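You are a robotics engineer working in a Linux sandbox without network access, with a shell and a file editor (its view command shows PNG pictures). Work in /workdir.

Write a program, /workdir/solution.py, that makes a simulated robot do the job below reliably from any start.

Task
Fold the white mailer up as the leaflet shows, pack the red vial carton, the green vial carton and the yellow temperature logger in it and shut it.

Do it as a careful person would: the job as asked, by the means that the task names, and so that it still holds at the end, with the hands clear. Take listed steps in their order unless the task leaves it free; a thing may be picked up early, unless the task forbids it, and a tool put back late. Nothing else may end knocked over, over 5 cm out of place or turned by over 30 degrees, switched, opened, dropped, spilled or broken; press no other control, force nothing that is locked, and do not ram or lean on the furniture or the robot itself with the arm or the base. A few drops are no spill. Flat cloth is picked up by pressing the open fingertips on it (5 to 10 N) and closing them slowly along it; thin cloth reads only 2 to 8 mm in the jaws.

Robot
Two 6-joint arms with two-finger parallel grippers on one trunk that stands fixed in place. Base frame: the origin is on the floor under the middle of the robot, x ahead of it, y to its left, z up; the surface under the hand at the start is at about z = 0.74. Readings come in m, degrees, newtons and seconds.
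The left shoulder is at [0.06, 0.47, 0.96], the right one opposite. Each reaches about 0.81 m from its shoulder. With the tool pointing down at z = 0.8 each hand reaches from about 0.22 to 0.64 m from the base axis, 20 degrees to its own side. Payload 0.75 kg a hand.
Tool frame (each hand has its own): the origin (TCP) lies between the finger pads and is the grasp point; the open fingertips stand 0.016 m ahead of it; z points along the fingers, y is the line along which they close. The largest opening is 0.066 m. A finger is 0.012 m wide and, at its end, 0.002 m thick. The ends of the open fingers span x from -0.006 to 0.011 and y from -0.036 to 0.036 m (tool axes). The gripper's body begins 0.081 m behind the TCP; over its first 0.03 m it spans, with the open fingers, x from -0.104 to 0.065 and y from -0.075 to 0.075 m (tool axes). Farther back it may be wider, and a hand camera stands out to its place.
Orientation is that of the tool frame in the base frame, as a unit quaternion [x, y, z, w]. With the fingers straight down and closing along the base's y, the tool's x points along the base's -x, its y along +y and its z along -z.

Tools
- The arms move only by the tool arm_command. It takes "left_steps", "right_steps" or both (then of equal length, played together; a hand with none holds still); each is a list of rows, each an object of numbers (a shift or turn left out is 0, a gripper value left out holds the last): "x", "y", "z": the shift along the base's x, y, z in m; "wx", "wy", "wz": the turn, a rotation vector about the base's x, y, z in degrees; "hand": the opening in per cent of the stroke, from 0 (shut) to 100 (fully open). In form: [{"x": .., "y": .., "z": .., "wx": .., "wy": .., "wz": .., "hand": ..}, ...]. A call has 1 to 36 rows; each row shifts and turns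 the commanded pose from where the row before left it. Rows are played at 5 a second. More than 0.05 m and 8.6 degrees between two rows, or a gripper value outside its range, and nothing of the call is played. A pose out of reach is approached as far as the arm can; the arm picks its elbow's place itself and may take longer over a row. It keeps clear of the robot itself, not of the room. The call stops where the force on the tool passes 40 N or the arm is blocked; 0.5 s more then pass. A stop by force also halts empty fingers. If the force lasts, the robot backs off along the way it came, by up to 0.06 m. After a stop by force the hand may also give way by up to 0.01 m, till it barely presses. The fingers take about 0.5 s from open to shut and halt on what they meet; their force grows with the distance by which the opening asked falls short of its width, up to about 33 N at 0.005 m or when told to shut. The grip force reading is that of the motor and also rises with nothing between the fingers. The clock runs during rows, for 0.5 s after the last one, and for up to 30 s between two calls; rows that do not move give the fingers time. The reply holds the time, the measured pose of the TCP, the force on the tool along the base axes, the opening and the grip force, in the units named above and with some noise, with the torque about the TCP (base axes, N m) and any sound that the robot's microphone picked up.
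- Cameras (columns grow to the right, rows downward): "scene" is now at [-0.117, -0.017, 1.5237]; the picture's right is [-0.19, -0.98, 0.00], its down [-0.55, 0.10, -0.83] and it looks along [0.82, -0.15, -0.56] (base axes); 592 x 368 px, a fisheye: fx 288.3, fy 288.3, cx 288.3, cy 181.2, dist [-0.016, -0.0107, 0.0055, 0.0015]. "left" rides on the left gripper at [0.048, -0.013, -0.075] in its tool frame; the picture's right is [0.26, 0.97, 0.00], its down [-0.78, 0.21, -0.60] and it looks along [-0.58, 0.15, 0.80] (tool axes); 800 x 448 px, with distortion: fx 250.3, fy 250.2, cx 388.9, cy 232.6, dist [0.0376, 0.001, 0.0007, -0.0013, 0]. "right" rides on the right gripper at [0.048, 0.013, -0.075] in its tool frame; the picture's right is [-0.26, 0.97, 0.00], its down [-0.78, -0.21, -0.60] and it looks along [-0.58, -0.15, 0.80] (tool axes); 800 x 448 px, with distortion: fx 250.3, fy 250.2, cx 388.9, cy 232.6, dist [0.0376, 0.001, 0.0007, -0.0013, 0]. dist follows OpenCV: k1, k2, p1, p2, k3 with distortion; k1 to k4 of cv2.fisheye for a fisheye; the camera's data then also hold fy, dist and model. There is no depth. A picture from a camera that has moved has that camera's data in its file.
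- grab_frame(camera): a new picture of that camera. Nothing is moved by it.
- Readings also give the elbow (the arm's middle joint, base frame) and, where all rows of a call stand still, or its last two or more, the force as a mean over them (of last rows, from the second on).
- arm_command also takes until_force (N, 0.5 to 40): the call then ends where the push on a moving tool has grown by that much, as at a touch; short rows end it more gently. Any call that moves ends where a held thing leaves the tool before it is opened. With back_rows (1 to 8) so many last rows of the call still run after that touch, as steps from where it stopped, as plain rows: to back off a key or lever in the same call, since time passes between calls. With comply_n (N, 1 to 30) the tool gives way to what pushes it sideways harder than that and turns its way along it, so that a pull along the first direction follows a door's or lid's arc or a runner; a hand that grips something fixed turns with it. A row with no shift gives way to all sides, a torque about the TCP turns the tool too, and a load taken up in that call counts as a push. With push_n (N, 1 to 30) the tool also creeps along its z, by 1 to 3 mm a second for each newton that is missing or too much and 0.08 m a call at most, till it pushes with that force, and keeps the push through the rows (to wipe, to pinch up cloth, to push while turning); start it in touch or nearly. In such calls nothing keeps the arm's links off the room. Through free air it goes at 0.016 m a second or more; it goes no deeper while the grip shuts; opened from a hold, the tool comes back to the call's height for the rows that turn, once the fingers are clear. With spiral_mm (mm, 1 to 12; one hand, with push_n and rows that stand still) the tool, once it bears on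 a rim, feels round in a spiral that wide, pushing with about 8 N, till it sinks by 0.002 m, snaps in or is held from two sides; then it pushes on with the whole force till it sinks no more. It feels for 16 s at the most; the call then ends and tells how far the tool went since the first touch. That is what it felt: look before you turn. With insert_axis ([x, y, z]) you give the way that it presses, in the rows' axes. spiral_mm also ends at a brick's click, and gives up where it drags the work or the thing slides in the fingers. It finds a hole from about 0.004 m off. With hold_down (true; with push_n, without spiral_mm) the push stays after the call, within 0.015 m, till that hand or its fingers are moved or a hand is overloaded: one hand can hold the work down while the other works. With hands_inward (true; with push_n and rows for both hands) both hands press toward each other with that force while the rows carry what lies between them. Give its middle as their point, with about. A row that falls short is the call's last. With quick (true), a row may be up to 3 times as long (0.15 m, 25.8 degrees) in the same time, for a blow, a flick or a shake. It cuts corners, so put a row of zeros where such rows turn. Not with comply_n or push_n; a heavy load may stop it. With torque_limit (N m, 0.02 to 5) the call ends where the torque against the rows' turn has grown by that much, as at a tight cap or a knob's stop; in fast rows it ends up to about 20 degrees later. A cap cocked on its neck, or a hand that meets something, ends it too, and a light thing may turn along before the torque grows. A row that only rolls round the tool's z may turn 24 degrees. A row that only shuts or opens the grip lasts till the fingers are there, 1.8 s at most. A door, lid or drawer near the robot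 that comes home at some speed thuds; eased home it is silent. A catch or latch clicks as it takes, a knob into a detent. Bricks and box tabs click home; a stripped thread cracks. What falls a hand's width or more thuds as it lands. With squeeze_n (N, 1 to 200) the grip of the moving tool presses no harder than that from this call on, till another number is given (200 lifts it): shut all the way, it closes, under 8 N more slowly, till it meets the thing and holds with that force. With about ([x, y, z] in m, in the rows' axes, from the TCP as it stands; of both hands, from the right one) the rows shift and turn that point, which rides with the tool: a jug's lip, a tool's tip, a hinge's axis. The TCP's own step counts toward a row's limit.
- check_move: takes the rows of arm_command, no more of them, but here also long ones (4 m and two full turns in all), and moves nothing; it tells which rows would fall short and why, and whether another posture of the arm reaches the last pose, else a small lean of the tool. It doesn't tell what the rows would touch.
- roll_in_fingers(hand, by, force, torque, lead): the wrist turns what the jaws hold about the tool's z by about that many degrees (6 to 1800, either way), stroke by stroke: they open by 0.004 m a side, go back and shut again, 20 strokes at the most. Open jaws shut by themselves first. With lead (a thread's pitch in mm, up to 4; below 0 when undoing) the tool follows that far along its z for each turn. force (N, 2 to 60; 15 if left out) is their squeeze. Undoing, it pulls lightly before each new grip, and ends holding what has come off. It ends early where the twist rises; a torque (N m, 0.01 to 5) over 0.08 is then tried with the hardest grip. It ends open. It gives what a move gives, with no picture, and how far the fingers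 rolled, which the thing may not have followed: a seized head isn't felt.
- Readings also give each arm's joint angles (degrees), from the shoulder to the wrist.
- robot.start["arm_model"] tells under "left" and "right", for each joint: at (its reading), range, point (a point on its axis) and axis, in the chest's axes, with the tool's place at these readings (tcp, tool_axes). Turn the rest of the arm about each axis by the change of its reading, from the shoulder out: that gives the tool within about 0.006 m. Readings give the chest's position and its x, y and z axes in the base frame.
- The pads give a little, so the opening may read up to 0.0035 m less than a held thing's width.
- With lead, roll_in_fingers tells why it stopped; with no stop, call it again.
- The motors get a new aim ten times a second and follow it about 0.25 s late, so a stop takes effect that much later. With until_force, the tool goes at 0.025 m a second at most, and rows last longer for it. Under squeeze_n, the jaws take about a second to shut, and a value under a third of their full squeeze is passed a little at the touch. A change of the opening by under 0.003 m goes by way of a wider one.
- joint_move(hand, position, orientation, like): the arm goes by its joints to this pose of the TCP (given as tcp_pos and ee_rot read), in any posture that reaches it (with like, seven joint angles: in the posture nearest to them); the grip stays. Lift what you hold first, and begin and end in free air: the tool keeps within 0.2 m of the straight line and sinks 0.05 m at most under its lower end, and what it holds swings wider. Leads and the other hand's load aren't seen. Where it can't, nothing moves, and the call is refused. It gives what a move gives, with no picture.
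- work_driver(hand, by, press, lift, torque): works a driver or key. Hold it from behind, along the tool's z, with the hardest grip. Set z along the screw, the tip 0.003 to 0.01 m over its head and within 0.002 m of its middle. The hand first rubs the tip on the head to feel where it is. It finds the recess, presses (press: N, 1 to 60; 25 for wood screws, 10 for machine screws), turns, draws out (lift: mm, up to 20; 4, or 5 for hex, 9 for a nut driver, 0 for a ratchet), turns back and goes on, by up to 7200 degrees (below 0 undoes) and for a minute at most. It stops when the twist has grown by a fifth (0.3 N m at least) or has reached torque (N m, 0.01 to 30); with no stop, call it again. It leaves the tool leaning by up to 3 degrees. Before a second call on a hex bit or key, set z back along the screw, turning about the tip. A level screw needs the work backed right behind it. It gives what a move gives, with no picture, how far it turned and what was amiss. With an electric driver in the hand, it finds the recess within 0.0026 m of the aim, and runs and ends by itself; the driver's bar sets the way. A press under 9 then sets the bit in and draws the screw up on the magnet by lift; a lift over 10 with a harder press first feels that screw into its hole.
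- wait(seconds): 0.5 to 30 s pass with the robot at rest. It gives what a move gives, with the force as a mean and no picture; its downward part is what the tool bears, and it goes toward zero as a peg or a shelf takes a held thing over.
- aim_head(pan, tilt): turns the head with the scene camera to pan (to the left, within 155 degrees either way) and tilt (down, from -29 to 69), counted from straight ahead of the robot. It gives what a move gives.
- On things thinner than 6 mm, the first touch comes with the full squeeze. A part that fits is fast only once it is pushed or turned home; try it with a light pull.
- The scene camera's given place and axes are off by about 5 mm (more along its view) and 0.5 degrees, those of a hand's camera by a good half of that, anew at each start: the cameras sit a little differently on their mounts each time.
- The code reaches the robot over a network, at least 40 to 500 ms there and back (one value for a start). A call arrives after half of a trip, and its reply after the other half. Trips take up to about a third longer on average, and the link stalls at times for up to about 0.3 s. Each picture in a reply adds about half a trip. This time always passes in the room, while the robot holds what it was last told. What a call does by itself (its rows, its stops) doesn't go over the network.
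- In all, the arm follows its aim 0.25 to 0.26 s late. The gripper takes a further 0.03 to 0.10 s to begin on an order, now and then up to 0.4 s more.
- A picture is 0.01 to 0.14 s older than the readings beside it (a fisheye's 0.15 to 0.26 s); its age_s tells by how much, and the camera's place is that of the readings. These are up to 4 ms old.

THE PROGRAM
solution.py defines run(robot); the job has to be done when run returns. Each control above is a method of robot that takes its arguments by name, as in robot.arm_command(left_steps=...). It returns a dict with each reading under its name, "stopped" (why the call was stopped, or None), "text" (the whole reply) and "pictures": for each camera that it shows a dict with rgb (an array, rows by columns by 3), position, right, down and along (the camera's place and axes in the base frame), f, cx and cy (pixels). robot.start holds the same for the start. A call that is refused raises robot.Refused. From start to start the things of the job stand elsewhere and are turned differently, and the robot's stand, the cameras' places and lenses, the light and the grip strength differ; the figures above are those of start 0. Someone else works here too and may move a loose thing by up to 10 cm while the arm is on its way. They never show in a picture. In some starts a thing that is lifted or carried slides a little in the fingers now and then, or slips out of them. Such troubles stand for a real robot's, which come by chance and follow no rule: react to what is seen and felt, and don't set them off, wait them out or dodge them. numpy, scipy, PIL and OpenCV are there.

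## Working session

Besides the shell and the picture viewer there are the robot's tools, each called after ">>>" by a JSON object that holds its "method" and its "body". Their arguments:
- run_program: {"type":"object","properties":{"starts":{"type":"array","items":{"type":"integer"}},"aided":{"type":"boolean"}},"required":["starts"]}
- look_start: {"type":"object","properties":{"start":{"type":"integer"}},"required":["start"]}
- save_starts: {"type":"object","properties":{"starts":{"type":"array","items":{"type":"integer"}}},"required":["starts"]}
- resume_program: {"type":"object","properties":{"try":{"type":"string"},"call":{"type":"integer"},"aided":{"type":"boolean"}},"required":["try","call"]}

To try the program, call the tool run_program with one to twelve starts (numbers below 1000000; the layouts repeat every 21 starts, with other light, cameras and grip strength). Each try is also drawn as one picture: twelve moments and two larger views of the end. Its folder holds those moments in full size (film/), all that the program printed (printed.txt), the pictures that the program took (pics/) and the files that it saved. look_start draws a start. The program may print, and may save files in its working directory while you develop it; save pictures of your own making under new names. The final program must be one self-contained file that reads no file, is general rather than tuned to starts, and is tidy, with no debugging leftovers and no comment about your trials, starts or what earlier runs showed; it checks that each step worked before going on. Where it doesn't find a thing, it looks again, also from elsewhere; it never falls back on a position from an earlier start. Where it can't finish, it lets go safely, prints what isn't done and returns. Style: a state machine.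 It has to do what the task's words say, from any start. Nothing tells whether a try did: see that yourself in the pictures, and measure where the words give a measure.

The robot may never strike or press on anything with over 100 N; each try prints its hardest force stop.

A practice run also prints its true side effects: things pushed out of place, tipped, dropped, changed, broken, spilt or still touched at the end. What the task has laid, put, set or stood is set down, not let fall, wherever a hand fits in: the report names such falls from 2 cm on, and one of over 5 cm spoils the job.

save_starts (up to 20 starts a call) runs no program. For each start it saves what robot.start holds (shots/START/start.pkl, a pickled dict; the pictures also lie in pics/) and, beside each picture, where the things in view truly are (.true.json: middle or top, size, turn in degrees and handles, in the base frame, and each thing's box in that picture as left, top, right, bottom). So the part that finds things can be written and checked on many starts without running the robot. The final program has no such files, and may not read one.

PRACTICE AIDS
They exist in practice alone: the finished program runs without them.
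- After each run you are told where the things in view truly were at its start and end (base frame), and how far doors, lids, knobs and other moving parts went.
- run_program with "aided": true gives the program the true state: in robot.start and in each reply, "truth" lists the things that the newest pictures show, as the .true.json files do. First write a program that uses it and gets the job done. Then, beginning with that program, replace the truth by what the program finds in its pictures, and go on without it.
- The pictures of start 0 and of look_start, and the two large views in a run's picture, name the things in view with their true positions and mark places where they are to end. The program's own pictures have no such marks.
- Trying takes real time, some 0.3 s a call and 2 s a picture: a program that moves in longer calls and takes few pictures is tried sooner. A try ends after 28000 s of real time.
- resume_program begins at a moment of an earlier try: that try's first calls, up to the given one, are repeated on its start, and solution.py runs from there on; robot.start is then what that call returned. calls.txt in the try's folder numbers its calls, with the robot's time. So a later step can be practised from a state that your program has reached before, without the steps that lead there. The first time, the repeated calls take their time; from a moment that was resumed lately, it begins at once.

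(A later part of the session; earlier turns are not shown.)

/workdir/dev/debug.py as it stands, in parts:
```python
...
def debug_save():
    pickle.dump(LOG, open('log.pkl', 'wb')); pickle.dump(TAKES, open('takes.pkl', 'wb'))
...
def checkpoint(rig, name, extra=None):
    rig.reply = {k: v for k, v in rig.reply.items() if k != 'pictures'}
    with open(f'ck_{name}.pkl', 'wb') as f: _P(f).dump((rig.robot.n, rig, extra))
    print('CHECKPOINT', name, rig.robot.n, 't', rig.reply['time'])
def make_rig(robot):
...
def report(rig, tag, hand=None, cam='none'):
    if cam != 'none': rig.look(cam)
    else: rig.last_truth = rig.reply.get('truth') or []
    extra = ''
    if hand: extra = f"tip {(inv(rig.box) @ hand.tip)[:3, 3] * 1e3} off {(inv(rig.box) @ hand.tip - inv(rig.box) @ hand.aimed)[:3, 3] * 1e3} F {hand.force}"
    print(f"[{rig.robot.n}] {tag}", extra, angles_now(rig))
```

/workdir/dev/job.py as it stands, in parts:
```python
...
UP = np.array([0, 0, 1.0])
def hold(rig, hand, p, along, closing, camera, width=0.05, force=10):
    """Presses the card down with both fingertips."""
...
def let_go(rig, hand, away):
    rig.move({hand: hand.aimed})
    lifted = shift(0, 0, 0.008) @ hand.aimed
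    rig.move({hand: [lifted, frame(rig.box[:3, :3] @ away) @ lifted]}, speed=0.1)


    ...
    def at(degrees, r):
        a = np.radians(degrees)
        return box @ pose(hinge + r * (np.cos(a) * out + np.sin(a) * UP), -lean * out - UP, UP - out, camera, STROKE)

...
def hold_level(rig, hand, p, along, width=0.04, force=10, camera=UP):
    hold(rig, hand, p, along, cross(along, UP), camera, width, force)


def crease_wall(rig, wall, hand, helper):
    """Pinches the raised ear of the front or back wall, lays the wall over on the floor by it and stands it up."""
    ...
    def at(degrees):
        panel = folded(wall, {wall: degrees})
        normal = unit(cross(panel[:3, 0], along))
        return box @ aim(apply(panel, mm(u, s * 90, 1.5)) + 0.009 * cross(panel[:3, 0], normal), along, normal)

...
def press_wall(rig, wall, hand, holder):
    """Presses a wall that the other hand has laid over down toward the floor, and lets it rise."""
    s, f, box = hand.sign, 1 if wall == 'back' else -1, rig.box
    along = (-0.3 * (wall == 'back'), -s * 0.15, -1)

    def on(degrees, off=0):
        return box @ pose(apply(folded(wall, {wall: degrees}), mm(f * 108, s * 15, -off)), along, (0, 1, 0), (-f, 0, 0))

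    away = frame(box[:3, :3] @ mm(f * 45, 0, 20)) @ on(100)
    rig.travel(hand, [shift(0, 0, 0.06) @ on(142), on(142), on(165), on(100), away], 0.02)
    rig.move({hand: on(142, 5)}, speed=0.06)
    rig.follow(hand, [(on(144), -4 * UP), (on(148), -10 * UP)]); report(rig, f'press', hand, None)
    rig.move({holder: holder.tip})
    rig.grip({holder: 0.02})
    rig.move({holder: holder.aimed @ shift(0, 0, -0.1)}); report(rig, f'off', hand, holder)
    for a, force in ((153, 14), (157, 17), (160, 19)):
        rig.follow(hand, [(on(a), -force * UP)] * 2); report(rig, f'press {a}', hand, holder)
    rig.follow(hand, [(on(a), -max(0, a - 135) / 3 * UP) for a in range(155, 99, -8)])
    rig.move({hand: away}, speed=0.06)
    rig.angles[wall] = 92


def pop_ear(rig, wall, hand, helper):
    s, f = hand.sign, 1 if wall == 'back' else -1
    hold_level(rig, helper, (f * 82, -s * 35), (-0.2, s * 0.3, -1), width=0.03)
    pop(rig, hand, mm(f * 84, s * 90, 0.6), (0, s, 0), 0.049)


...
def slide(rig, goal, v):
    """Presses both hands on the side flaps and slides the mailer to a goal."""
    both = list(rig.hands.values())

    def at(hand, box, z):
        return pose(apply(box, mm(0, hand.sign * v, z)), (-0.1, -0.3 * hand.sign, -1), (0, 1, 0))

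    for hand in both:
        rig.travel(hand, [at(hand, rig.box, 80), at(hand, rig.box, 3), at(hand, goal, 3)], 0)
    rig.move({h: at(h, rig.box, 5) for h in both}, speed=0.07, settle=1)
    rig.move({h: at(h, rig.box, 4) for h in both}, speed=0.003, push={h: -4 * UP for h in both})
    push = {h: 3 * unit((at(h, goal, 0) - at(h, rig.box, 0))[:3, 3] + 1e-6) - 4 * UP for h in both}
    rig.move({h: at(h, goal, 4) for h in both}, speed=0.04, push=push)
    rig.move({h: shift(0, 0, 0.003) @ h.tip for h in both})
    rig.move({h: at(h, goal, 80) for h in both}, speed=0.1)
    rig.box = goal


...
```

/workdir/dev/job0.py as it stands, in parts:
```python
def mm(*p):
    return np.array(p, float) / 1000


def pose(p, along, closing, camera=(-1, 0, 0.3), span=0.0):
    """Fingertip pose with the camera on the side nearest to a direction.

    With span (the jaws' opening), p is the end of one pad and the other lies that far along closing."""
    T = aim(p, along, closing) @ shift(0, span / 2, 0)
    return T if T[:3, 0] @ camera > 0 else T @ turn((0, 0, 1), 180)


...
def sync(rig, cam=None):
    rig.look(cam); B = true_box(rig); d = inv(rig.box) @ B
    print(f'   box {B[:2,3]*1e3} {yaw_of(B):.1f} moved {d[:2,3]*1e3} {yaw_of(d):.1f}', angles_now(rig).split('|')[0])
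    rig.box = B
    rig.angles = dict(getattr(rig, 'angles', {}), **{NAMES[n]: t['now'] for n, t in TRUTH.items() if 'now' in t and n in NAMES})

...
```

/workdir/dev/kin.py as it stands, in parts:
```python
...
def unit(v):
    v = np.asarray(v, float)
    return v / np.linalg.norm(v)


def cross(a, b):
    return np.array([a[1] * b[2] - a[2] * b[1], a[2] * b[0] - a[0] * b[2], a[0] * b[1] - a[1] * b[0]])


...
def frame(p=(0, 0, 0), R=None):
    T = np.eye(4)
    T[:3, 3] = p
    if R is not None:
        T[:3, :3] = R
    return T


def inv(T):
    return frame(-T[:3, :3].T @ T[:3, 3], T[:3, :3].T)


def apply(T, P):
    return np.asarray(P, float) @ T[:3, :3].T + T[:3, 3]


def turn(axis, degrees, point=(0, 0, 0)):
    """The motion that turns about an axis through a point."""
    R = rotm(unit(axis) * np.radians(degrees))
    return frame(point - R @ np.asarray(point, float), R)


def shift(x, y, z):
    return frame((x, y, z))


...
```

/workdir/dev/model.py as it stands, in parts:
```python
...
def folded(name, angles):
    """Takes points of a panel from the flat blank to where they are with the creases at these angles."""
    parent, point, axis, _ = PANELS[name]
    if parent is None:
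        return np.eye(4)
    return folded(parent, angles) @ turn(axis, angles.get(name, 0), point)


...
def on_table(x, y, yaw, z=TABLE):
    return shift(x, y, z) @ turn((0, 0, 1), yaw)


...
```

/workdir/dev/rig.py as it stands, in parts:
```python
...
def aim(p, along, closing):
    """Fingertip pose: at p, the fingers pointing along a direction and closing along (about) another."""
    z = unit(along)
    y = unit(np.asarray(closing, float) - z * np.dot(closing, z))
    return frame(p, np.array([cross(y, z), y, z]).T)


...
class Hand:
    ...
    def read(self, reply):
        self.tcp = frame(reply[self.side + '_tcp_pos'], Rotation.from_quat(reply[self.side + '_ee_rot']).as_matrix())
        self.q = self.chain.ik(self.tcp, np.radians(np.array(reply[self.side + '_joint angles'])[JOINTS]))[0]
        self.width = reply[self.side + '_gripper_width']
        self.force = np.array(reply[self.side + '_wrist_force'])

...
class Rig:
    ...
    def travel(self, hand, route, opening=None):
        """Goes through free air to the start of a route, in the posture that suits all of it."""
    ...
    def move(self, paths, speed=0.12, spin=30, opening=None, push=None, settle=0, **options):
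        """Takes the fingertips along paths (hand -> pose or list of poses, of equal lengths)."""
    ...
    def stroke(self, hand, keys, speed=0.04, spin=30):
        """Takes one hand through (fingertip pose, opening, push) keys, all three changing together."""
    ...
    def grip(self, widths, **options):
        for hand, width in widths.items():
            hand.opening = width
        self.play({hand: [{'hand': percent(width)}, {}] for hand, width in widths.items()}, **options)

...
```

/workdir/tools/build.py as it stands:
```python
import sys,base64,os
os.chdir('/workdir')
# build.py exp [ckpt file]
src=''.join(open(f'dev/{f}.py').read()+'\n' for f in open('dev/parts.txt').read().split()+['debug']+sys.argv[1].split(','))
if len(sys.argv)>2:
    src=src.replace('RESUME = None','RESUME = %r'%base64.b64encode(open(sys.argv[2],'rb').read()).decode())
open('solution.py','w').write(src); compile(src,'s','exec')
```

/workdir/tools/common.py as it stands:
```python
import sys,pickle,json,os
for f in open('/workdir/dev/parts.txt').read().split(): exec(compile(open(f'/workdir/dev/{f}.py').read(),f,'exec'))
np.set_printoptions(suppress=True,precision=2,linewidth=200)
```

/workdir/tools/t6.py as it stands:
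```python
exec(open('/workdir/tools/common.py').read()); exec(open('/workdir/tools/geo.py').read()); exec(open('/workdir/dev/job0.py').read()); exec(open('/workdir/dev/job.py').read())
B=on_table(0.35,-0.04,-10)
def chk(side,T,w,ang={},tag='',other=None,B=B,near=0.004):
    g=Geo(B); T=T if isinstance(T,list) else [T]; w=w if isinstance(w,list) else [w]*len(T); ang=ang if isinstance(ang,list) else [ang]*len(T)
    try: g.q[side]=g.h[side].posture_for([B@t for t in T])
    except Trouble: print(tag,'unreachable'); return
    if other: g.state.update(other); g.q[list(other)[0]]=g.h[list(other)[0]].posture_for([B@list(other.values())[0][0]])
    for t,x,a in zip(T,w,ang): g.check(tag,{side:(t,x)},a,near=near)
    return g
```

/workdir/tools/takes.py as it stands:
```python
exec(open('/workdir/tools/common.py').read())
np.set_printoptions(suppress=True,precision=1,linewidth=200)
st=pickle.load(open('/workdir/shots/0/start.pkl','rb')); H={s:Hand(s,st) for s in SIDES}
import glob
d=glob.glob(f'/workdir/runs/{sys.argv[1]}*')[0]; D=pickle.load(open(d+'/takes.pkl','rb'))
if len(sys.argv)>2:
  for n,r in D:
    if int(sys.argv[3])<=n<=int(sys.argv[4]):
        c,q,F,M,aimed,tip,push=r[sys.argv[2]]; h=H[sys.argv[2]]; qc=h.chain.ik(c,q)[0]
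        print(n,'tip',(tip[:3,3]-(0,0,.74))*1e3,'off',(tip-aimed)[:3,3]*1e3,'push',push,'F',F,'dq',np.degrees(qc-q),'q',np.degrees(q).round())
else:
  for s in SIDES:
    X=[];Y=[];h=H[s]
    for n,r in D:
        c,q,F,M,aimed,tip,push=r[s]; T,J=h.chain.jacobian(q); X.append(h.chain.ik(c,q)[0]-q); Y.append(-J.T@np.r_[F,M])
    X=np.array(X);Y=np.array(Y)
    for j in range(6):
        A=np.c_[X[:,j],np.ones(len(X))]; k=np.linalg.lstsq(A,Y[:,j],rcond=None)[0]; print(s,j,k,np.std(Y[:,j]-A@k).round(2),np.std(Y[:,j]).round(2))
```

```bash
cd /workdir; python3 tools/takes.py 049 right 91 105 | cut -c1-150; python3 tools/takes.py 049 left 97 105 | cut -c1-150; sed -n 88,106p runs/049_start0/calls.txt | cut -c1-100
```

```text
91 tip [414.3 -72.7  70.5] off [-0.3 -2.2 -4.4] push [0. 0. 0.] F [-12.1  -9.3   0.5] dq [-0.1 -0.2 -1.1  0.1  0.6 -0.2] q [42. 47. 63. 19. 73. 49.]
92 tip [414.5 -72.6  70.6] off [-0.1 -2.1 -4.3] push [0. 0. 0.] F [-11.5  -9.4   1.2] dq [-0.1 -0.3 -1.   0.1  0.5 -0.2] q [42. 47. 63. 19. 73. 49.]
93 tip [415.  -72.5  70.7] off [ 0.4 -2.  -4.2] push [0. 0. 0.] F [-8.7 -7.2  1.3] dq [-0.1 -0.4 -0.8  0.1  0.4 -0.3] q [42. 47. 63. 19. 73. 49.]
94 tip [415.2 -72.5  70.6] off [ 0.6 -2.1 -4.3] push [0. 0. 0.] F [-7.5 -6.1  1.6] dq [-0.1 -0.4 -0.7  0.1  0.4 -0.3] q [42. 47. 63. 19. 73. 49.]
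95 tip [414.5 -73.3  70. ] off [-0.1 -2.8 -5. ] push [0. 0. 0.] F [-12.2 -11.6   1. ] dq [-0.1 -0.4 -0.9  0.1  0.4 -0.2] q [42. 47. 63. 19. 73. 49.]
96 tip [ 411.7 -171.6  130.7] off [  -2.9 -101.1   55.7] push [0. 0. 0.] F [12.   7.8 -2.9] dq [  8.7  15.3 -17.7   0.9  -2.9   7.5] q [33. 32. 80. 18
97 tip [ 297.9 -204.5  164.1] off [-113.8  -32.9   33.4] push [0. 0. 0.] F [ 9.3  5.8 -1.4] dq [ -6.2  26.5 -36.7  -1.5  20.4  10. ] q [ 39.   3. 116.
98 tip [ 292.  -172.4   80.5] off [ -5.9  32.1 -83.6] push [0. 0. 0.] F [1.8 0.3 5. ] dq [ -4.4 -13.3  -3.6  -5.4  16.8   3.9] q [ 43.  14. 120.  25. 
99 tip [ 293.3 -165.2   10.7] off [2.3 5.4 5.7] push [0. 0. 0.] F [ 0.1  1.1 10.9] dq [ -0.3 -10.9  -1.1  -9.3  11.5  11.9] q [ 44.  25. 122.  35.  27
100 tip [ 289.  -171.1    2.3] off [-2.  -0.5 -2.7] push [0. 0. 0.] F [2.  5.4 6. ] dq [ 0.1 -0.4 -0.   0.2 -0.4 -0.3] q [ 44.  26. 122.  35.  27.  16
101 tip [ 289.2 -171.1    2. ] off [-1.8 -0.5 -2. ] push [ 0.  0. -4.] F [ 0.3  2.6 10.7] dq [-0.3  0.3  0.1 -0.9  0.7  1.1] q [ 44.  26. 122.  35.  2
102 tip [ 358.5 -182.     1.9] off [ 3.  -3.4 -2.1] push [ 3.  -0.4 -4. ] F [-10.9  -4.5   6.9] dq [ 7.3 -4.6 10.8  6.  -6.6  0.7] q [ 36.  31. 111.  
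103 tip [ 359.4 -182.7    2.3] off [ 0.9 -0.7 -2.5] push [0. 0. 0.] F [ 6.8  6.3 -7. ] dq [-0.4  0.3 -0.7  0.2  0.1 -0.7] q [ 36.  31. 111.  28.  34. 
104 tip [ 354.5 -179.5   77. ] off [-1.  -0.9 -3. ] push [0. 0. 0.] F [-0.8 -0.7 -7.3] dq [ -0.4   8.    1.2   4.3 -10.9  -7.1] q [ 37.  21. 110.  24.
97 tip [349.8 105.9  75.4] off [-0.1 -1.7 -0.1] push [0. 0. 0.] F [-6.8  5.8  1. ] dq [ 0.1 -0.3 -0.5  0.2  0.2 -0.2] q [44. 28. 98. 20. 50. 32.]
98 tip [350.  105.8  75.5] off [ 0.1 -1.9  0. ] push [0. 0. 0.] F [-5.7  4.9  1.9] dq [ 0.1 -0.3 -0.4  0.2  0.1 -0.2] q [44. 28. 98. 20. 51. 32.]
99 tip [351.4 100.9   5.7] off [ 0.  -1.9  0.7] push [0. 0. 0.] F [-6.   6.5  6.9] dq [-0.1 -9.1 -1.2 -4.6  9.7  6.4] q [44. 37. 99. 25. 41. 25.]
100 tip [350.7 103.7   3.3] off [-0.7  0.9 -1.7] push [0. 0. 0.] F [-0.1 -1.3  3.1] dq [ 0.2 -0.2 -0.6  0.3 -0.5 -0.4] q [44. 37. 99. 24. 41. 26.]
101 tip [350.8 103.8   2.3] off [-0.6  1.  -1.7] push [ 0.  0. -4.] F [-4.4  4.7 14. ] dq [-0.2 -0.3 -0.1 -0.3  0.5  0.5] q [44. 37. 99. 24. 41. 25.]
102 tip [398.7 101.    2.1] off [ 4.2  2.4 -1.9] push [ 3.  -0.3 -4. ] F [-11.1   6.5   8.5] dq [ 3.3 -4.3 10.2  2.6 -5.4  0.2] q [40. 42. 89. 21. 46.
103 tip [399.8 101.1   2.4] off [ 1.2  0.1 -2.7] push [0. 0. 0.] F [ 6.  -5.5 -4.5] dq [-0.5  0.3 -0.5 -0.3  0.3 -0. ] q [40. 42. 89. 21. 46. 25.]
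104 tip [392.2  99.9  73.8] off [-2.3  1.3 -6.2] push [0. 0. 0.] F [-0.9  0.4 -7.1] dq [-0.6  5.8  0.6  2.4 -9.9 -5.5] q [41. 34. 88. 19. 56. 30.]
88 112.7 s arm_command
89 112.8 s grab_frame
90 113.0 s grab_frame
91 114.3 s arm_command
92 115.8 s joint_move
93 118.7 s joint_move
94 120.0 s joint_move
95 121.3 s arm_command
96 122.6 s joint_move
97 124.1 s joint_move
98 125.3 s joint_move
99 127.3 s arm_command
100 128.3 s arm_command
101 129.4 s arm_command
102 131.8 s arm_command
103 132.6 s arm_command
104 134.2 s arm_command
105 134.3 s grab_frame
```

View /workdir/runs/049_start0/film.png

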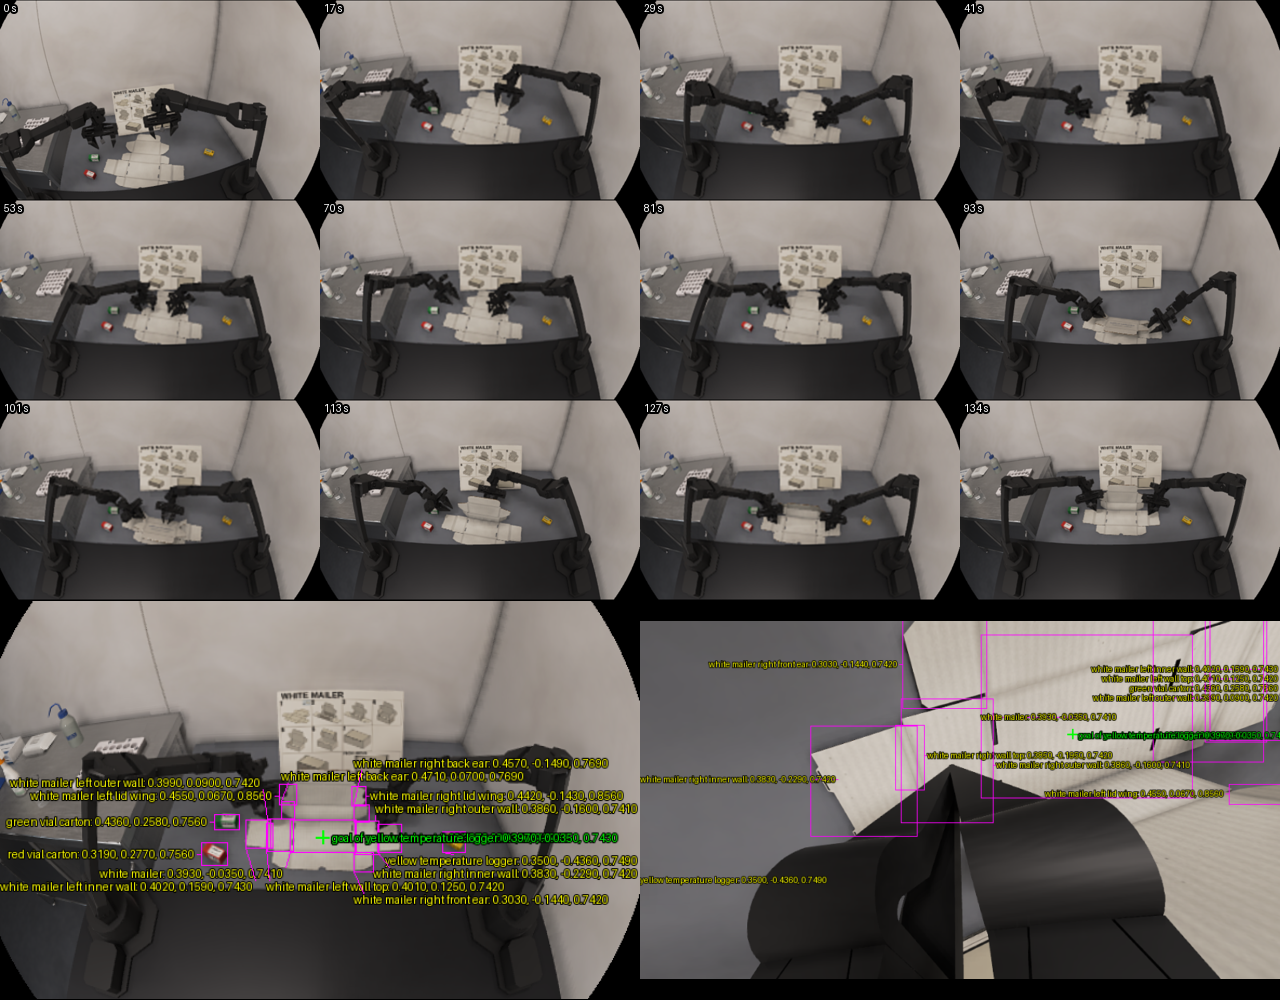

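```bash
cd /workdir
cat >> dev/job.py <<'E'


def wall_key(box, wall, s, angle, v, inner, outer, h=42):
    """A key for jaws that reach along a wall from its side, their pads so far inside and outside of it."""
    f = 1 if wall == 'back' else -1
    p = mm(f * (54 + h), s * v, 1.5 + (inner + outer) / 2)
    tip = box @ folded(wall, {wall: angle}) @ pose(p, (-f * 0.39, -s * 0.92, 0), UP, camera=(-f, 0, 0))
    return tip, (inner - outer) / 1000, (0, 0, 0)


def lid_keys(box, s):
    def on(degrees, off=0):
        p = apply(folded('lid', {'back': 92, 'lid': degrees}), mm(190, s * 10, 3 + off))
        return box @ pose(p, (0.66, -s * 0.1, -0.74), (0, 1, 0), camera=UP)

    return [on(0, 50) @ shift(0, 0, -0.04), on(0, 25)] + [on(a) for a in range(0, -101, -20)]


def bend_lid(rig, hand, holder):
    """Bends the lid back, out of the way, while the other hand has the back wall in its jaws."""
    keys = [wall_key(rig.box, 'back', holder.sign, 93, *key)
            for key in ((190, 14, -50, 90), (160, 14, -50, 48), (100, 14, -50), (80, 10, -20), (80, 0, 0))]
    rig.travel(holder, [key[0] for key in keys], keys[0][1])
    rig.stroke(holder, keys[1:3], speed=0.08)
    rig.stroke(holder, keys[3:]); report(rig, f'pinched {holder.width}', holder, holder)
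    arc = lid_keys(rig.box, hand.sign)
    rig.travel(hand, arc, 0)
    rig.move({hand: arc[1:]}, speed=0.07); report(rig, f'bent {holder.width}', hand, hand)
    rig.move({hand: arc[-2:2:-1] + [shift(0, 0, 0.03) @ arc[2]]}, speed=0.08)
    rig.angles['lid'] = -45
    rig.move({holder: holder.tip})
    rig.stroke(holder, [wall_key(rig.box, 'back', holder.sign, 93, 90, 20, -30)] + keys[1::-1], speed=0.08)
E
python3 - <<'E'
s=open('dev/job.py').read()
s=s.replace("""    rig.move({hand: away}, speed=0.06)
""","""    rig.move({hand: away}, speed=0.06)
    if wall == 'back':
        rig.move({hand: frame(box[:3, :3] @ mm(10, s * 170, 30)) @ away})
""")
s=s.replace("""    push = {h: 3 * unit((at(h, goal, 0) - at(h, rig.box, 0))[:3, 3] + 1e-6) - 4 * UP for h in both}
    rig.move({h: at(h, goal, 4) for h in both}, speed=0.04, push=push)""","""    push = {h: 1.5 * unit((at(h, goal, 0) - at(h, rig.box, 0))[:3, 3] + 1e-6) - 4 * UP for h in both}
    rig.move({h: at(h, goal, 4) for h in both}, speed=0.04, push=push)""")
open('dev/job.py','w').write(s)
E
cat > tools/t7.py <<'E'
exec(open('/workdir/tools/t6.py').read())
B=on_table(0.321,-0.034,-12.5)
I=np.eye(4)
K=[wall_key(I,'back',1,93,*key) for key in ((190, 14, -50, 90), (160, 14, -50, 48), (100, 14, -50), (80, 10, -20), (80, 0, 0))]
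A={'back':95,'left back ear':-38,'right back ear':-38}
chk('left',[k[0] for k in K],[k[1] for k in K],[A,A,A,dict(A,**{'left back ear':-15}),dict(A,**{'left back ear':0})],'pinch',B=B)
arc=lid_keys(I,-1)
chk('right',arc,0,[{'back':92,'lid':a} for a in (0,0,0,-20,-40,-60,-80,-100)],'lid',B=B,other={'left':K[-1][:2]})
chk('left',[K[-1][0]]*3,0,[{'back':93,'lid':a} for a in (-50,-80,-100)],'wing',B=B)
E
python3 tools/t7.py
```

```text
pinch L q[ 19  40 100 -99 -68  40]
pinch L q[ 23  47  97 -95 -65  36]
pinch L q[ 30  50  93 -90 -60  38]
pinch L q[ 33  49  94 -87 -59  37]
pinch L q[ 34  49  95 -86 -59  36] [back:f-0 -12] [left back ear:f-1 -18] [left wing:f-3 2]
lid R q[ 79  25  93 -47  65 -68] deck 128
lid R q[ 73  29  93 -50  58 -69] deck 148
lid R q[ 70  29  92 -50  57 -72] deck 173 [lid:f-0 -32]
lid R q[ 66  30  91 -51  55 -74] [lid:f+0 -33]
lid R q[ 64  32  90 -52  52 -75] [lid:f+0 -37]
lid R q[ 62  35  89 -53  50 -74] [lid:f-0 -37]
lid R q[ 60  38  89 -55  47 -72] [lid:f-0 -40]
lid R q[ 60  41  89 -58  45 -69] [lid:f+0 -48]
wing L q[ 34  49  95 -86 -59  36] [back:f-0 -12] [left back ear:f-1 -18] [left wing:f+2 -4]
wing L q[ 34  49  95 -86 -59  36] [back:f-0 -12] [left back ear:f-1 -18] [left wing:f+1 -3]
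wing L q[ 34  49  95 -86 -59  36] [back:f-0 -12] [left back ear:f-1 -18] [left wing:f+1 -3]
```

```bash
cd /workdir; cat > tools/t7.py <<'E'
exec(open('/workdir/tools/t6.py').read())
B=on_table(0.315,-0.034,-12.5)
I=np.eye(4)
K=wall_key(I,'back',1,93,80,0,0)
for al in ((0.55,0.7,-0.45),(0.6,0.6,-0.5)):
  def on(degrees, off=0):
        p = apply(folded('lid', {'back': 92, 'lid': degrees}), mm(190, -40, 3 + off))
        return pose(p, al, cross(al,UP), camera=UP)
  arc=[on(0, 40) @ shift(0, 0, -0.05), on(0, 25)] + [on(a) for a in range(0, -101, -25)]
  chk('right',arc,0,[{'back':94,'lid':a} for a in (0,0,0,-25,-50,-75,-100)],'lid',B=B,other={'left':K[:2]})
E
python3 tools/t7.py
```

```text
lid R q[  74    8  141 -128   40  -27] deck 111
lid R q[  66   17  133 -139   38  -22] deck 160
lid R q[  62   17  132 -145   36  -19] deck 184 [lid:f-0 -36] [tuck:f+2 -1] [right wing:f+2 1]
lid R q[  56   19  130 -153   34  -15] [lid:f-0 -37]
lid R q[  52   24  127 -161   35  -10] [lid:f-0 -38]
lid R q[  49   29  125 -166   38   -7] [lid:f-0 -38] [right wing:f+1 1]
lid R q[  49   35  124 -168   43   -5] bodyz 8 [back:f-3 -1] [lid:f-0 -39] [right back ear:dummy -0] [right wing:f+2 -26]
lid R q[  78    8  136 -107   40  -41] deck 96
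lid R q[  69   17  129 -119   36  -35] deck 147
lid R q[  65   17  128 -124   34  -34] deck 172 [lid:f+0 -36] [tuck:f+2 -3]
lid R q[  59   19  126 -131   31  -30] [lid:f-0 -37]
lid R q[  55   23  124 -140   31  -24] [lid:f-0 -39]
lid R q[  53   28  123 -147   33  -18] [lid:f-0 -39]
lid R q[  52   34  122 -151   37  -13] bodyz 17 [back:f-3 2] [lid:f-0 -40] [right wing:f+3 -19]
```

```bash
cd /workdir; python3 - <<'E'
s=open('dev/job.py').read()
s=s.replace("""mm(190, s * 10, 3 + off))
        return box @ pose(p, (0.66, -s * 0.1, -0.74), (0, 1, 0), camera=UP)

    return [on(0, 50) @ shift(0, 0, -0.04), on(0, 25)] + [on(a) for a in range(0, -101, -20)]""","""mm(207, s * 20, 3 + off))
        return box @ pose(p, (0.38, 0, -0.92), (0, 1, 0), camera=UP)

    return [on(0, 30) @ shift(0, 0, -0.07), on(0, 25)] + [on(a) for a in range(0, -101, -20)]""")
open('dev/job.py','w').write(s)
E
cat > tools/t7.py <<'E'
exec(open('/workdir/tools/t6.py').read())
B=on_table(0.315,-0.034,-12.5)
I=np.eye(4)
K=wall_key(I,'back',1,93,80,0,0)
arc=lid_keys(I,-1)
chk('right',arc,0,[{'back':92,'lid':a} for a in (0,0,0,-20,-40,-60,-80,-100)],'lid',B=B,other={'left':K[:2]})
E
python3 tools/t7.py
```

```text
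lid R q[ 70  23  79 -23  77 -93]
lid R q[ 66  27  84 -24  66 -92]
lid R q[ 63  28  82 -24  66 -95] [lid:f-0 -15] [tuck:f-1 -26]
lid R q[ 60  30  80 -24  65 -99] [lid:f-0 -15] [tuck:f-0 2]
lid R q[  57   33   78  -24   63 -101] [lid:f+0 -16]
lid R q[  54   36   77  -24   60 -102] [lid:f-0 -19]
lid R q[  53   39   77  -25   57 -102] [lid:f-0 -20]
lid R q[  53   42   77  -26   53 -100] [lid:f-0 -23]
```

```bash
cd /workdir; cat > dev/e4.py <<'E'
def run(robot):
  try:
    rig,_=make_rig(robot); L,R=rig.left,rig.right
    rig.move({R: frame(rig.box[:3, :3] @ mm(10, -170, 30)) @ R.aimed}); sync(rig)
    bend_lid(rig,R,L); sync(rig,R); sync(rig)
    checkpoint(rig,'bent')
    slide(rig,on_table(0.375,-0.04,-8),140); sync(rig)
    checkpoint(rig,'slid')
    pop_ear(rig,'front',L,R); sync(rig,L)
    crease_wall(rig,'front',L,R); sync(rig,L); sync(rig)
    checkpoint(rig,'front')
  finally: debug_save()
E
python3 tools/build.py job0,job,e4 runs/049_start0/ck_back.pkl
```

```text
(no output)
```

>>> {"method": "resume_program", "body": {"try": "049_start0", "call": 90, "aided": true}}

```text
start 0: the program crashed; ended at 162 s after 30 calls; force stops 0; side effects: none; picture: runs/050_start0/film.png
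truly, at the start (base frame, m): white mailer middle [0.323, -0.028, 0.741], turned -106.0 degrees; red vial carton middle [0.319, 0.277, 0.756], turned -115.0 degrees; white mailer inside top [0.327, -0.029, 0.743], turned -106.0 degrees; green vial carton middle [0.436, 0.258, 0.756], turned -93.0 degrees; yellow temperature logger middle [0.35, -0.436, 0.749], turned -130.0 degrees; white mailer left wall top middle [0.367, 0.126, 0.741], turned to 0.0 degrees (shut 90.0, open 0.0); white mailer left outer wall middle [0.358, 0.092, 0.741], turned to -0.0 degrees (shut 90.0, open 0.0); white mailer left front ear middle [0.274, 0.105, 0.741], turned to -0.0 degrees (shut 90.0, open 0.0); white mailer left inner wall middle [0.377, 0.159, 0.741], turned to 0.0 degrees (shut 90.0, open 0.0); white mailer right back ear middle [0.372, -0.16, 0.741], turned to 0.0 degrees (shut 90.0, open 0.0); white mailer right outer wall middle [0.288, -0.148, 0.741], turned to -0.0 degrees (shut 90.0, open 0.0); white mailer right wall top middle [0.278, -0.181, 0.741], turned to 0.0 degrees (shut 90.0, open 0.0); white mailer left back ear middle [0.435, 0.058, 0.741], turned to 0.0 degrees (shut 90.0, open 0.0); white mailer right inner wall middle [0.269, -0.214, 0.741], turned to 0.0 degrees (shut 90.0, open 0.0); white mailer back wall middle [0.405, -0.051, 0.741], turned to -0.0 degrees (shut 90.0, open 0.0); white mailer front wall middle [0.241, -0.004, 0.741], turned to 0.0 degrees (shut 90.0, open 0.0)
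truly, at the end (base frame, m): white mailer middle [0.352, -0.051, 0.742], turned -84.0 degrees; red vial carton middle [0.319, 0.277, 0.756], turned -115.0 degrees; white mailer inside top [0.356, -0.051, 0.744], turned -84.0 degrees; green vial carton middle [0.438, 0.264, 0.756], turned -94.0 degrees; yellow temperature logger middle [0.35, -0.436, 0.749], turned -130.0 degrees; white mailer left lid wing middle [0.428, 0.063, 0.852], turned to -5.3 degrees (shut 90.0, open 0.0); white mailer left back ear middle [0.41, 0.068, 0.769], turned to -19.2 degrees (shut 90.0, open 0.0); white mailer right outer wall middle [0.365, -0.175, 0.742], turned to -1.2 degrees (shut 90.0, open 0.0); white mailer right lid wing middle [0.448, -0.147, 0.854], turned to -0.8 degrees (shut 90.0, open 0.0); white mailer right wall top middle [0.368, -0.21, 0.742], turned to 0.8 degrees (shut 90.0, open 0.0); white mailer right back ear middle [0.436, -0.154, 0.769], turned to -29.8 degrees (shut 90.0, open 0.0); white mailer left wall top middle [0.336, 0.108, 0.742], turned to 0.5 degrees (shut 90.0, open 0.0); white mailer left outer wall middle [0.34, 0.073, 0.742], turned to 0.4 degrees (shut 90.0, open 0.0); white mailer left inner wall middle [0.333, 0.142, 0.742], turned to 0.3 degrees (shut 90.0, open 0.0); white mailer right inner wall middle [0.371, -0.244, 0.742], turned to 0.6 degrees (shut 90.0, open 0.0); white mailer right front ear middle [0.28, -0.173, 0.743], turned to 1.0 degrees (shut 90.0, open 0.0)
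truly, parts that move: white mailer left wall top turns from 90 (shut) to 0 (open) degrees: 0 at the start, -0.1 to 0.5 on the way, 0.5 at the end; white mailer left outer wall turns from 90 (shut) to 0 (open) degrees: -0 at the start, -0 to 3.5 on the way, 0.4 at the end; white mailer left front ear turns from 90 (shut) to 0 (open) degrees: -0 at the start, -0 to 3.1 on the way, 1.1 at the end; white mailer left inner wall turns from 90 (shut) to 0 (open) degrees: 0 at the start, -0.1 to 0.3 on the way, 0.3 at the end; white mailer right back ear turns from 90 (shut) to 0 (open) degrees: 0 at the start, -76.3 to 0.2 on the way, -29.8 at the end; white mailer right outer wall turns from 90 (shut) to 0 (open) degrees: -0 at the start, -4.9 to 0.6 on the way, -1.2 at the end; white mailer right wall top turns from 90 (shut) to 0 (open) degrees: 0 at the start, 0 to 2 on the way, 0.8 at the end; white mailer left back ear turns from 90 (shut) to 0 (open) degrees: 0 at the start, -76.3 to 49.2 on the way, -19.2 at the end
   box [321.1 -34. ] -12.5 moved [-0.1 -0.1] -0.0 Lback ear=-38 Rback ear=-38 
[98] pinched 0.0023 tip [50.5 80.6 36.3] off [-1.3  0.6 -7.1] F [ 9.1 -5.3 -2.4] Lback ear=-5 back=93 Rback ear=-38 | box 323 -47 1 -7 t0
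[103] bent 0.0019 tip [140.4 -19.8  50.9] off [-0.7  0.2 -2.5] F [0.4 1.9 4.2] Lback ear=-63 back=87 lid=-6 Rback ear=-38 | box 420 -64 4 51 t2
   box [407.5 -66.8] 42.2 moved [ 91.4 -13.4] 54.6 Lback ear=-28 back=88 
   box [407.5 -66.8] 42.2 moved [0. 0.] 0.0 Lback ear=-28 back=88 
CHECKPOINT bent 108 t 140.7
   box [352.1 -51. ] 5.7 moved [-21.1 -14.1] 13.7 Lwing=-5 Lback ear=-19 Rback ear=-30 
CHECKPOINT slid 120 t 161.4
Traceback (most recent call last):
  File "solution.py", line 1222, in run
    pop_ear(rig,'front',L,R); sync(rig,L)
    ~~~~~~~^^^^^^^^^^^^^^^^^
  File "solution.py", line 1085, in pop_ear
    hold_level(rig, helper, (f * 82, -s * 35), (-0.2, s * 0.3, -1), width=0.03)
    ~~~~~~~~~~^^^^^^^^^^^^^^^^^^^^^^^^^^^^^^^^^^^^^^^^^^^^^^^^^^^^^^^^^^^^^^^^^
  File "solution.py", line 1022, in hold_level
    hold(rig, hand, p, along, cross(along, UP), camera, width, force)
    ~~~~^^^^^^^^^^^^^^^^^^^^^^^^^^^^^^^^^^^^^^^^^^^^^^^^^^^^^^^^^^^^^
  File "solution.py", line 980, in hold
    rig.travel(hand, [off, at(40), at(5)], width)
    ~~~~~~~~~~^^^^^^^^^^^^^^^^^^^^^^^^^^^^^^^^^^^
  File "solution.py", line 626, in travel
    self.go(hand, q)
    ~~~~~~~^^^^^^^^^
  File "solution.py", line 615, in go
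    for q in self.way_to(hand, goal):
             ~~~~~~~~~~~^^^^^^^^^^^^
  File "solution.py", line 612, in way_to
    raise Trouble(f'the {hand.side} hand finds no free way')
<run_path>.Trouble: the right hand finds no free way
```

```bash
cd /workdir; cut -c1-200 runs/050_start0/printed.txt
```

```text
   box [321.1 -34. ] -12.5 moved [-0.1 -0.1] -0.0 Lback ear=-38 Rback ear=-38 
[98] pinched 0.0023 tip [50.5 80.6 36.3] off [-1.3  0.6 -7.1] F [ 9.1 -5.3 -2.4] Lback ear=-5 back=93 Rback ear=-38 | box 323 -47 1 -7 t0
[103] bent 0.0019 tip [140.4 -19.8  50.9] off [-0.7  0.2 -2.5] F [0.4 1.9 4.2] Lback ear=-63 back=87 lid=-6 Rback ear=-38 | box 420 -64 4 51 t2
   box [407.5 -66.8] 42.2 moved [ 91.4 -13.4] 54.6 Lback ear=-28 back=88 
   box [407.5 -66.8] 42.2 moved [0. 0.] 0.0 Lback ear=-28 back=88 
CHECKPOINT bent 108 t 140.7
   box [352.1 -51. ] 5.7 moved [-21.1 -14.1] 13.7 Lwing=-5 Lback ear=-19 Rback ear=-30 
CHECKPOINT slid 120 t 161.4
Traceback (most recent call last):
  File "solution.py", line 1222, in run
    pop_ear(rig,'front',L,R); sync(rig,L)
    ~~~~~~~^^^^^^^^^^^^^^^^^
  File "solution.py", line 1085, in pop_ear
    hold_level(rig, helper, (f * 82, -s * 35), (-0.2, s * 0.3, -1), width=0.03)
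    ~~~~~~~~~~^^^^^^^^^^^^^^^^^^^^^^^^^^^^^^^^^^^^^^^^^^^^^^^^^^^^^^^^^^^^^^^^^
  File "solution.py", line 1022, in hold_level
    hold(rig, hand, p, along, cross(along, UP), camera, width, force)
    ~~~~^^^^^^^^^^^^^^^^^^^^^^^^^^^^^^^^^^^^^^^^^^^^^^^^^^^^^^^^^^^^^
  File "solution.py", line 980, in hold
    rig.travel(hand, [off, at(40), at(5)], width)
    ~~~~~~~~~~^^^^^^^^^^^^^^^^^^^^^^^^^^^^^^^^^^^
  File "solution.py", line 626, in travel
    self.go(hand, q)
    ~~~~~~~^^^^^^^^^
  File "solution.py", line 615, in go
    for q in self.way_to(hand, goal):
             ~~~~~~~~~~~^^^^^^^^^^^^
  File "solution.py", line 612, in way_to
    raise Trouble(f'the {hand.side} hand finds no free way')
<run_path>.Trouble: the right hand finds no free way
```

```bash
cd /workdir; python3 - <<'E'
s=open('dev/job.py').read()
s=s[:s.index("def lid_keys")]+'''def wing_grip(box, s, wall, lid, flip=0):
    """Fingertips on a wing of the lid, just outside its crease."""
    panel, along = folded('lid', {'back': wall, 'lid': lid}), unit((0, -s * 0.9, -0.43))
    normal = unit(cross(panel[:3, 0], along))
    p = apply(panel, mm(170, s * 82, 1.5)) + 0.008 * cross(panel[:3, 0], normal)
    return box @ aim(p, along, normal) @ turn((0, 0, 1), flip)


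def hold_floor(rig, hand, u, v, force=14, width=0.05):
    hold(rig, hand, (u, v), (0.3, 0, -1), (0, 1, 0), (1, 0, 0), width, force)


def bend_lid(rig, hand, helper):
    """Bends the lid back, out of the way, by one of its wings."""
    hold_floor(rig, helper, -15, -hand.sign * 10); sync(rig, hand)
    arc = [wing_grip(rig.box, hand.sign, 94, lid, FLIP) for lid in range(0, -101, -5)]
    back = shift(0, 0, -0.085)
    rig.travel(hand, [arc[0] @ back] + arc + [arc[9] @ back], 0.04)
    rig.move({hand: arc[0]}, speed=0.06, settle=1)
    rig.grip({hand: 0}); report(rig, f'pinched {hand.width}', hand, hand)
    rig.move({hand: arc[1:]}, speed=0.05); report(rig, f'bent {hand.width}', hand, hand)
    rig.move({hand: arc[:8:-1]}, speed=0.06); report(rig, f'back {hand.width}', hand, hand)
    rig.angles['lid'] = -45
    rig.grip({hand: 0.04})
    rig.move({hand: arc[9] @ back})
    let_go(rig, helper, mm(-10, 0, 90))
FLIP = 0
'''
open('dev/job.py','w').write(s)
E
cat > tools/t7.py <<'E'
exec(open('/workdir/tools/t6.py').read())
B=on_table(0.315,-0.034,-12.5)
I=np.eye(4)
H=pose(mm(-15,-10,3),(0.3,0,-1),(0,1,0),(1,0,0))
E={'back':97,'left back ear':-38,'right back ear':-38}
chk('right',[shift(0,0,0.035)@H@shift(0,0,-0.05),shift(0,0,0.035)@H,H],0.05,E,'hold',B=B)
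for flip in (0,180):
  A=(0,-25,-50,-75,-100)
  arc=[wing_grip(I,1,94,a,flip) for a in A]
  chk('left',[arc[0]@shift(0,0,-0.085)]+arc,[0.04]+[0.003]*5,[dict(E,back=94,lid=a,**{'left wing':25*np.sin(np.radians(-a))}) for a in (0,)+A],f'f{flip}',B=B,other={'right':(H,0.05)})
E
python3 tools/t7.py
```

```text
hold R q[ 70  33  86 -19  60 -88] deck 140
hold R q[ 69  38  87 -21  54 -87] deck 140
hold R q[ 69  43  87 -22  50 -85] deck 140 [floor:f-0 -41]
f0 L q[  23   28  105 -102  -65   47]
f0 L q[ 33  36 100 -95 -58  46] [left wing:f-0 -27]
f0 L q[ 32  39  94 -97 -59  76] [left wing:f-0 -27]
f0 L q[ 31  43  89 -98 -60 104] [left wing:f-0 -27]
f0 L q[ 31  48  84 -99 -60 127] [left wing:f+0 -27]
f0 L q[ 31  51  82 -98 -60 148] [left wing:f-0 -27]
f180 L q[ 23  29 106  78  65  46]
f180 L q[ 33  37 100  86  58  45] [left wing:f+0 -27]
f180 L q[32 39 95 84 59 75] [left wing:f-0 -27]
f180 L q[ 31  43  90  82  59 102] [left wing:f-0 -27]
f180 L q[ 31  47  86  82  60 126] [left wing:f+0 -27]
f180 L q[ 31  50  84  83  60 147] [left wing:f-0 -27]
```

```bash
cd /workdir; python3 - <<'E'
s=open('dev/job.py').read()
s=s.replace("hold_floor(rig, helper, -15, -hand.sign * 10); sync(rig, hand)","hold_level(rig, helper, (-38, hand.sign * 25), (0, hand.sign * 0.3, -1), 0.022, 14); sync(rig, hand)")
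open('dev/job.py','w').write(s)
E
cat > tools/t7.py <<'E'
exec(open('/workdir/tools/t6.py').read())
B=on_table(0.315,-0.034,-12.5)
I=np.eye(4)
al=(0,0.3,-1)
H=pose(mm(-38,25,3),al,cross(al,UP),UP)
E={'back':97,'left back ear':-38,'right back ear':-38}
chk('right',[shift(0,0,0.035)@H@shift(0,0,-0.05),shift(0,0,0.035)@H,H],0.022,E,'hold',B=B,near=0.01,other={'left':(wing_grip(I,1,94,0),0.04)})
E
python3 tools/t7.py
```

```text
hold R q[ 62  28  96   7  40 160] [lid:rail -2] [tuck:rail -27]
hold R q[ 63  35  93   7  35 160] [lid:rail -46] [tuck:rail 4]
hold R q[ 63  40  94   8  31 159] [floor:f+0 -30] [front:f-0 2] [lid:rail -46]
```

```bash
cd /workdir; python3 - <<'E'
s=open('dev/job.py').read()
s=s.replace("hold_level(rig, helper, (-38, hand.sign * 25), (0, hand.sign * 0.3, -1), 0.022, 14); sync(rig, hand)","hold(rig, helper, (-40, hand.sign * 30), (0.08, hand.sign * 0.35, -1), (1, 0, 0), UP, 0, 14); sync(rig, hand)")
open('dev/job.py','w').write(s)
E
sed -i 's/^al=.*/al=(0.08,0.35,-1)/; s/mm(-38,25,3),al,cross(al,UP)/mm(-40,30,3),al,(1,0,0)/; s/,0.022,E/,0,E/' tools/t7.py; python3 tools/t7.py; python3 tools/build.py job0,job,e4 runs/049_start0/ck_back.pkl
```

```text
hold R q[ 65  26  99   0  34 168] deck 178 [lid:rail 8] [tuck:rail 5]
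hold R q[ 65  34  96   0  30 168] deck 184 [lid:rail 7] [tuck:rail 7]
hold R q[ 65  39  96   0  25 168] deck 184 [floor:f+0 -17] [front:f-0 10]
```

```bash
cd /workdir; python3 - <<'E'
s=open('dev/job.py').read()
s=s.replace("(-40, hand.sign * 30), (0.08, hand.sign * 0.35, -1)","(-40, hand.sign * 30), (0.15, hand.sign * 0.1, -1)")
s=s.replace("return pose(apply(box, mm(0, hand.sign * v, z)), (-0.1, -0.3 * hand.sign, -1), (0, 1, 0))","return pose(apply(box, mm(-15, hand.sign * v, z)), (-0.1, -0.6 * hand.sign, -1), (0, 1, 0))")
open('dev/job.py','w').write(s)
E
cat > tools/t7.py <<'E'
exec(open('/workdir/tools/t6.py').read())
B=on_table(0.36,-0.04,-8)
I=np.eye(4)
H=pose(mm(-40,30,3),(0.15,0.1,-1),(1,0,0),UP)
E={'back':97,'left back ear':-38,'right back ear':-38}
chk('right',[shift(0,0,0.035)@H@shift(0,0,-0.05),shift(0,0,0.035)@H,H],0,E,'hold',B=B,near=0.01,other={'left':(wing_grip(I,1,94,0),0.04)})
for B in (on_table(0.315,-0.034,-12.5),on_table(0.365,-0.04,-8)):
  for side,s in (('left',1),('right',-1)):
    T=[inv(B)@pose(apply(B, mm(-15, s * 145, z)), (-0.1, -0.6 * s, -1), (0, 1, 0)) for z in (60,3)]
    chk(side,T,0,E,'slide',B=B,near=0.02)
E
python3 tools/t7.py
```

```text
hold R q[ 63  36  80  -7  56 165]
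hold R q[ 63  42  79  -8  51 166] HANDS 39
hold R q[ 63  46  80  -8  47 166] [floor:f+0 -16] [front:f-0 10]
slide L q[ 40  25 112  50  36   2]
slide L q[ 40  34 112  60  31 -10] [left outer:f-0 -13] [left top:f+0 4] [left inner:f+0 7] [left wing:rail 5]
slide R q[ 39  15 132  61  31 -12] [right wing:f+3 19]
slide R q[ 39  26 132  79  27 -33] [right outer:f+0 -14] [right top:f-0 5] [right inner:f-0 9] [right wing:rail -4]
slide L q[ 37  30 104  46  40   5]
slide L q[ 37  38 104  53  35  -5] [left outer:f-0 -13] [left top:f+0 4] [left inner:f+0 8] [left wing:rail 1]
slide R q[ 31  20 122  53  37 -10]
slide R q[ 31  30 122  64  32 -24] [right outer:f+0 -14] [right top:f-0 5] [right inner:f-0 9] [right wing:rail -4]
```

```bash
cd /workdir; sed -i 's/mm(-15, hand.sign \* v, z)), (-0.1, -0.6/mm(-25, hand.sign * v, z)), (-0.1, -0.7/' dev/job.py; sed -i 's/mm(-15, s \* 145, z)), (-0.1, -0.6/mm(-25, s * 152, z)), (-0.1, -0.7/' tools/t7.py; python3 tools/t7.py | tail -8 | cut -c1-140
cat > dev/e4.py <<'E'
def run(robot):
  try:
    rig,_=make_rig(robot); L,R=rig.left,rig.right
    rig.move({R: frame(rig.box[:3, :3] @ mm(10, -170, 30)) @ R.aimed}); sync(rig)
    slide(rig,on_table(0.365,-0.04,-8),152); sync(rig)
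    checkpoint(rig,'slid')
    bend_lid(rig,L,R); sync(rig,R); sync(rig)
    checkpoint(rig,'bent')
    pop_ear(rig,'front',L,R); sync(rig,L)
    crease_wall(rig,'front',L,R); sync(rig,L); sync(rig)
    checkpoint(rig,'front')
  finally: debug_save()
E
python3 tools/build.py job0,job,e4 runs/049_start0/ck_back.pkl
```

```text
slide L q[ 39  24 117  60  35 -10]
slide L q[ 39  33 117  73  31 -24] [left outer:f-0 -5] [left top:f+0 -2] [left inner:f+0 3]
slide R q[ 38  14 137  73  32 -26]
slide R q[ 38  26 136  92  30 -48] [right outer:f+0 -7] [right top:f-0 -0] [right inner:f-0 4] [right wing:rail 13]
slide L q[ 36  28 109  55  39  -6]
slide L q[ 36  37 109  64  35 -17] [left outer:f-0 -5] [left top:f+0 -2] [left inner:f+0 3] [left wing:rail 20]
slide R q[ 30  19 127  62  37 -21]
slide R q[ 30  29 126  75  34 -37] [right outer:f+0 -7] [right top:f-0 -0] [right inner:f-0 4] [right wing:rail 14]
```

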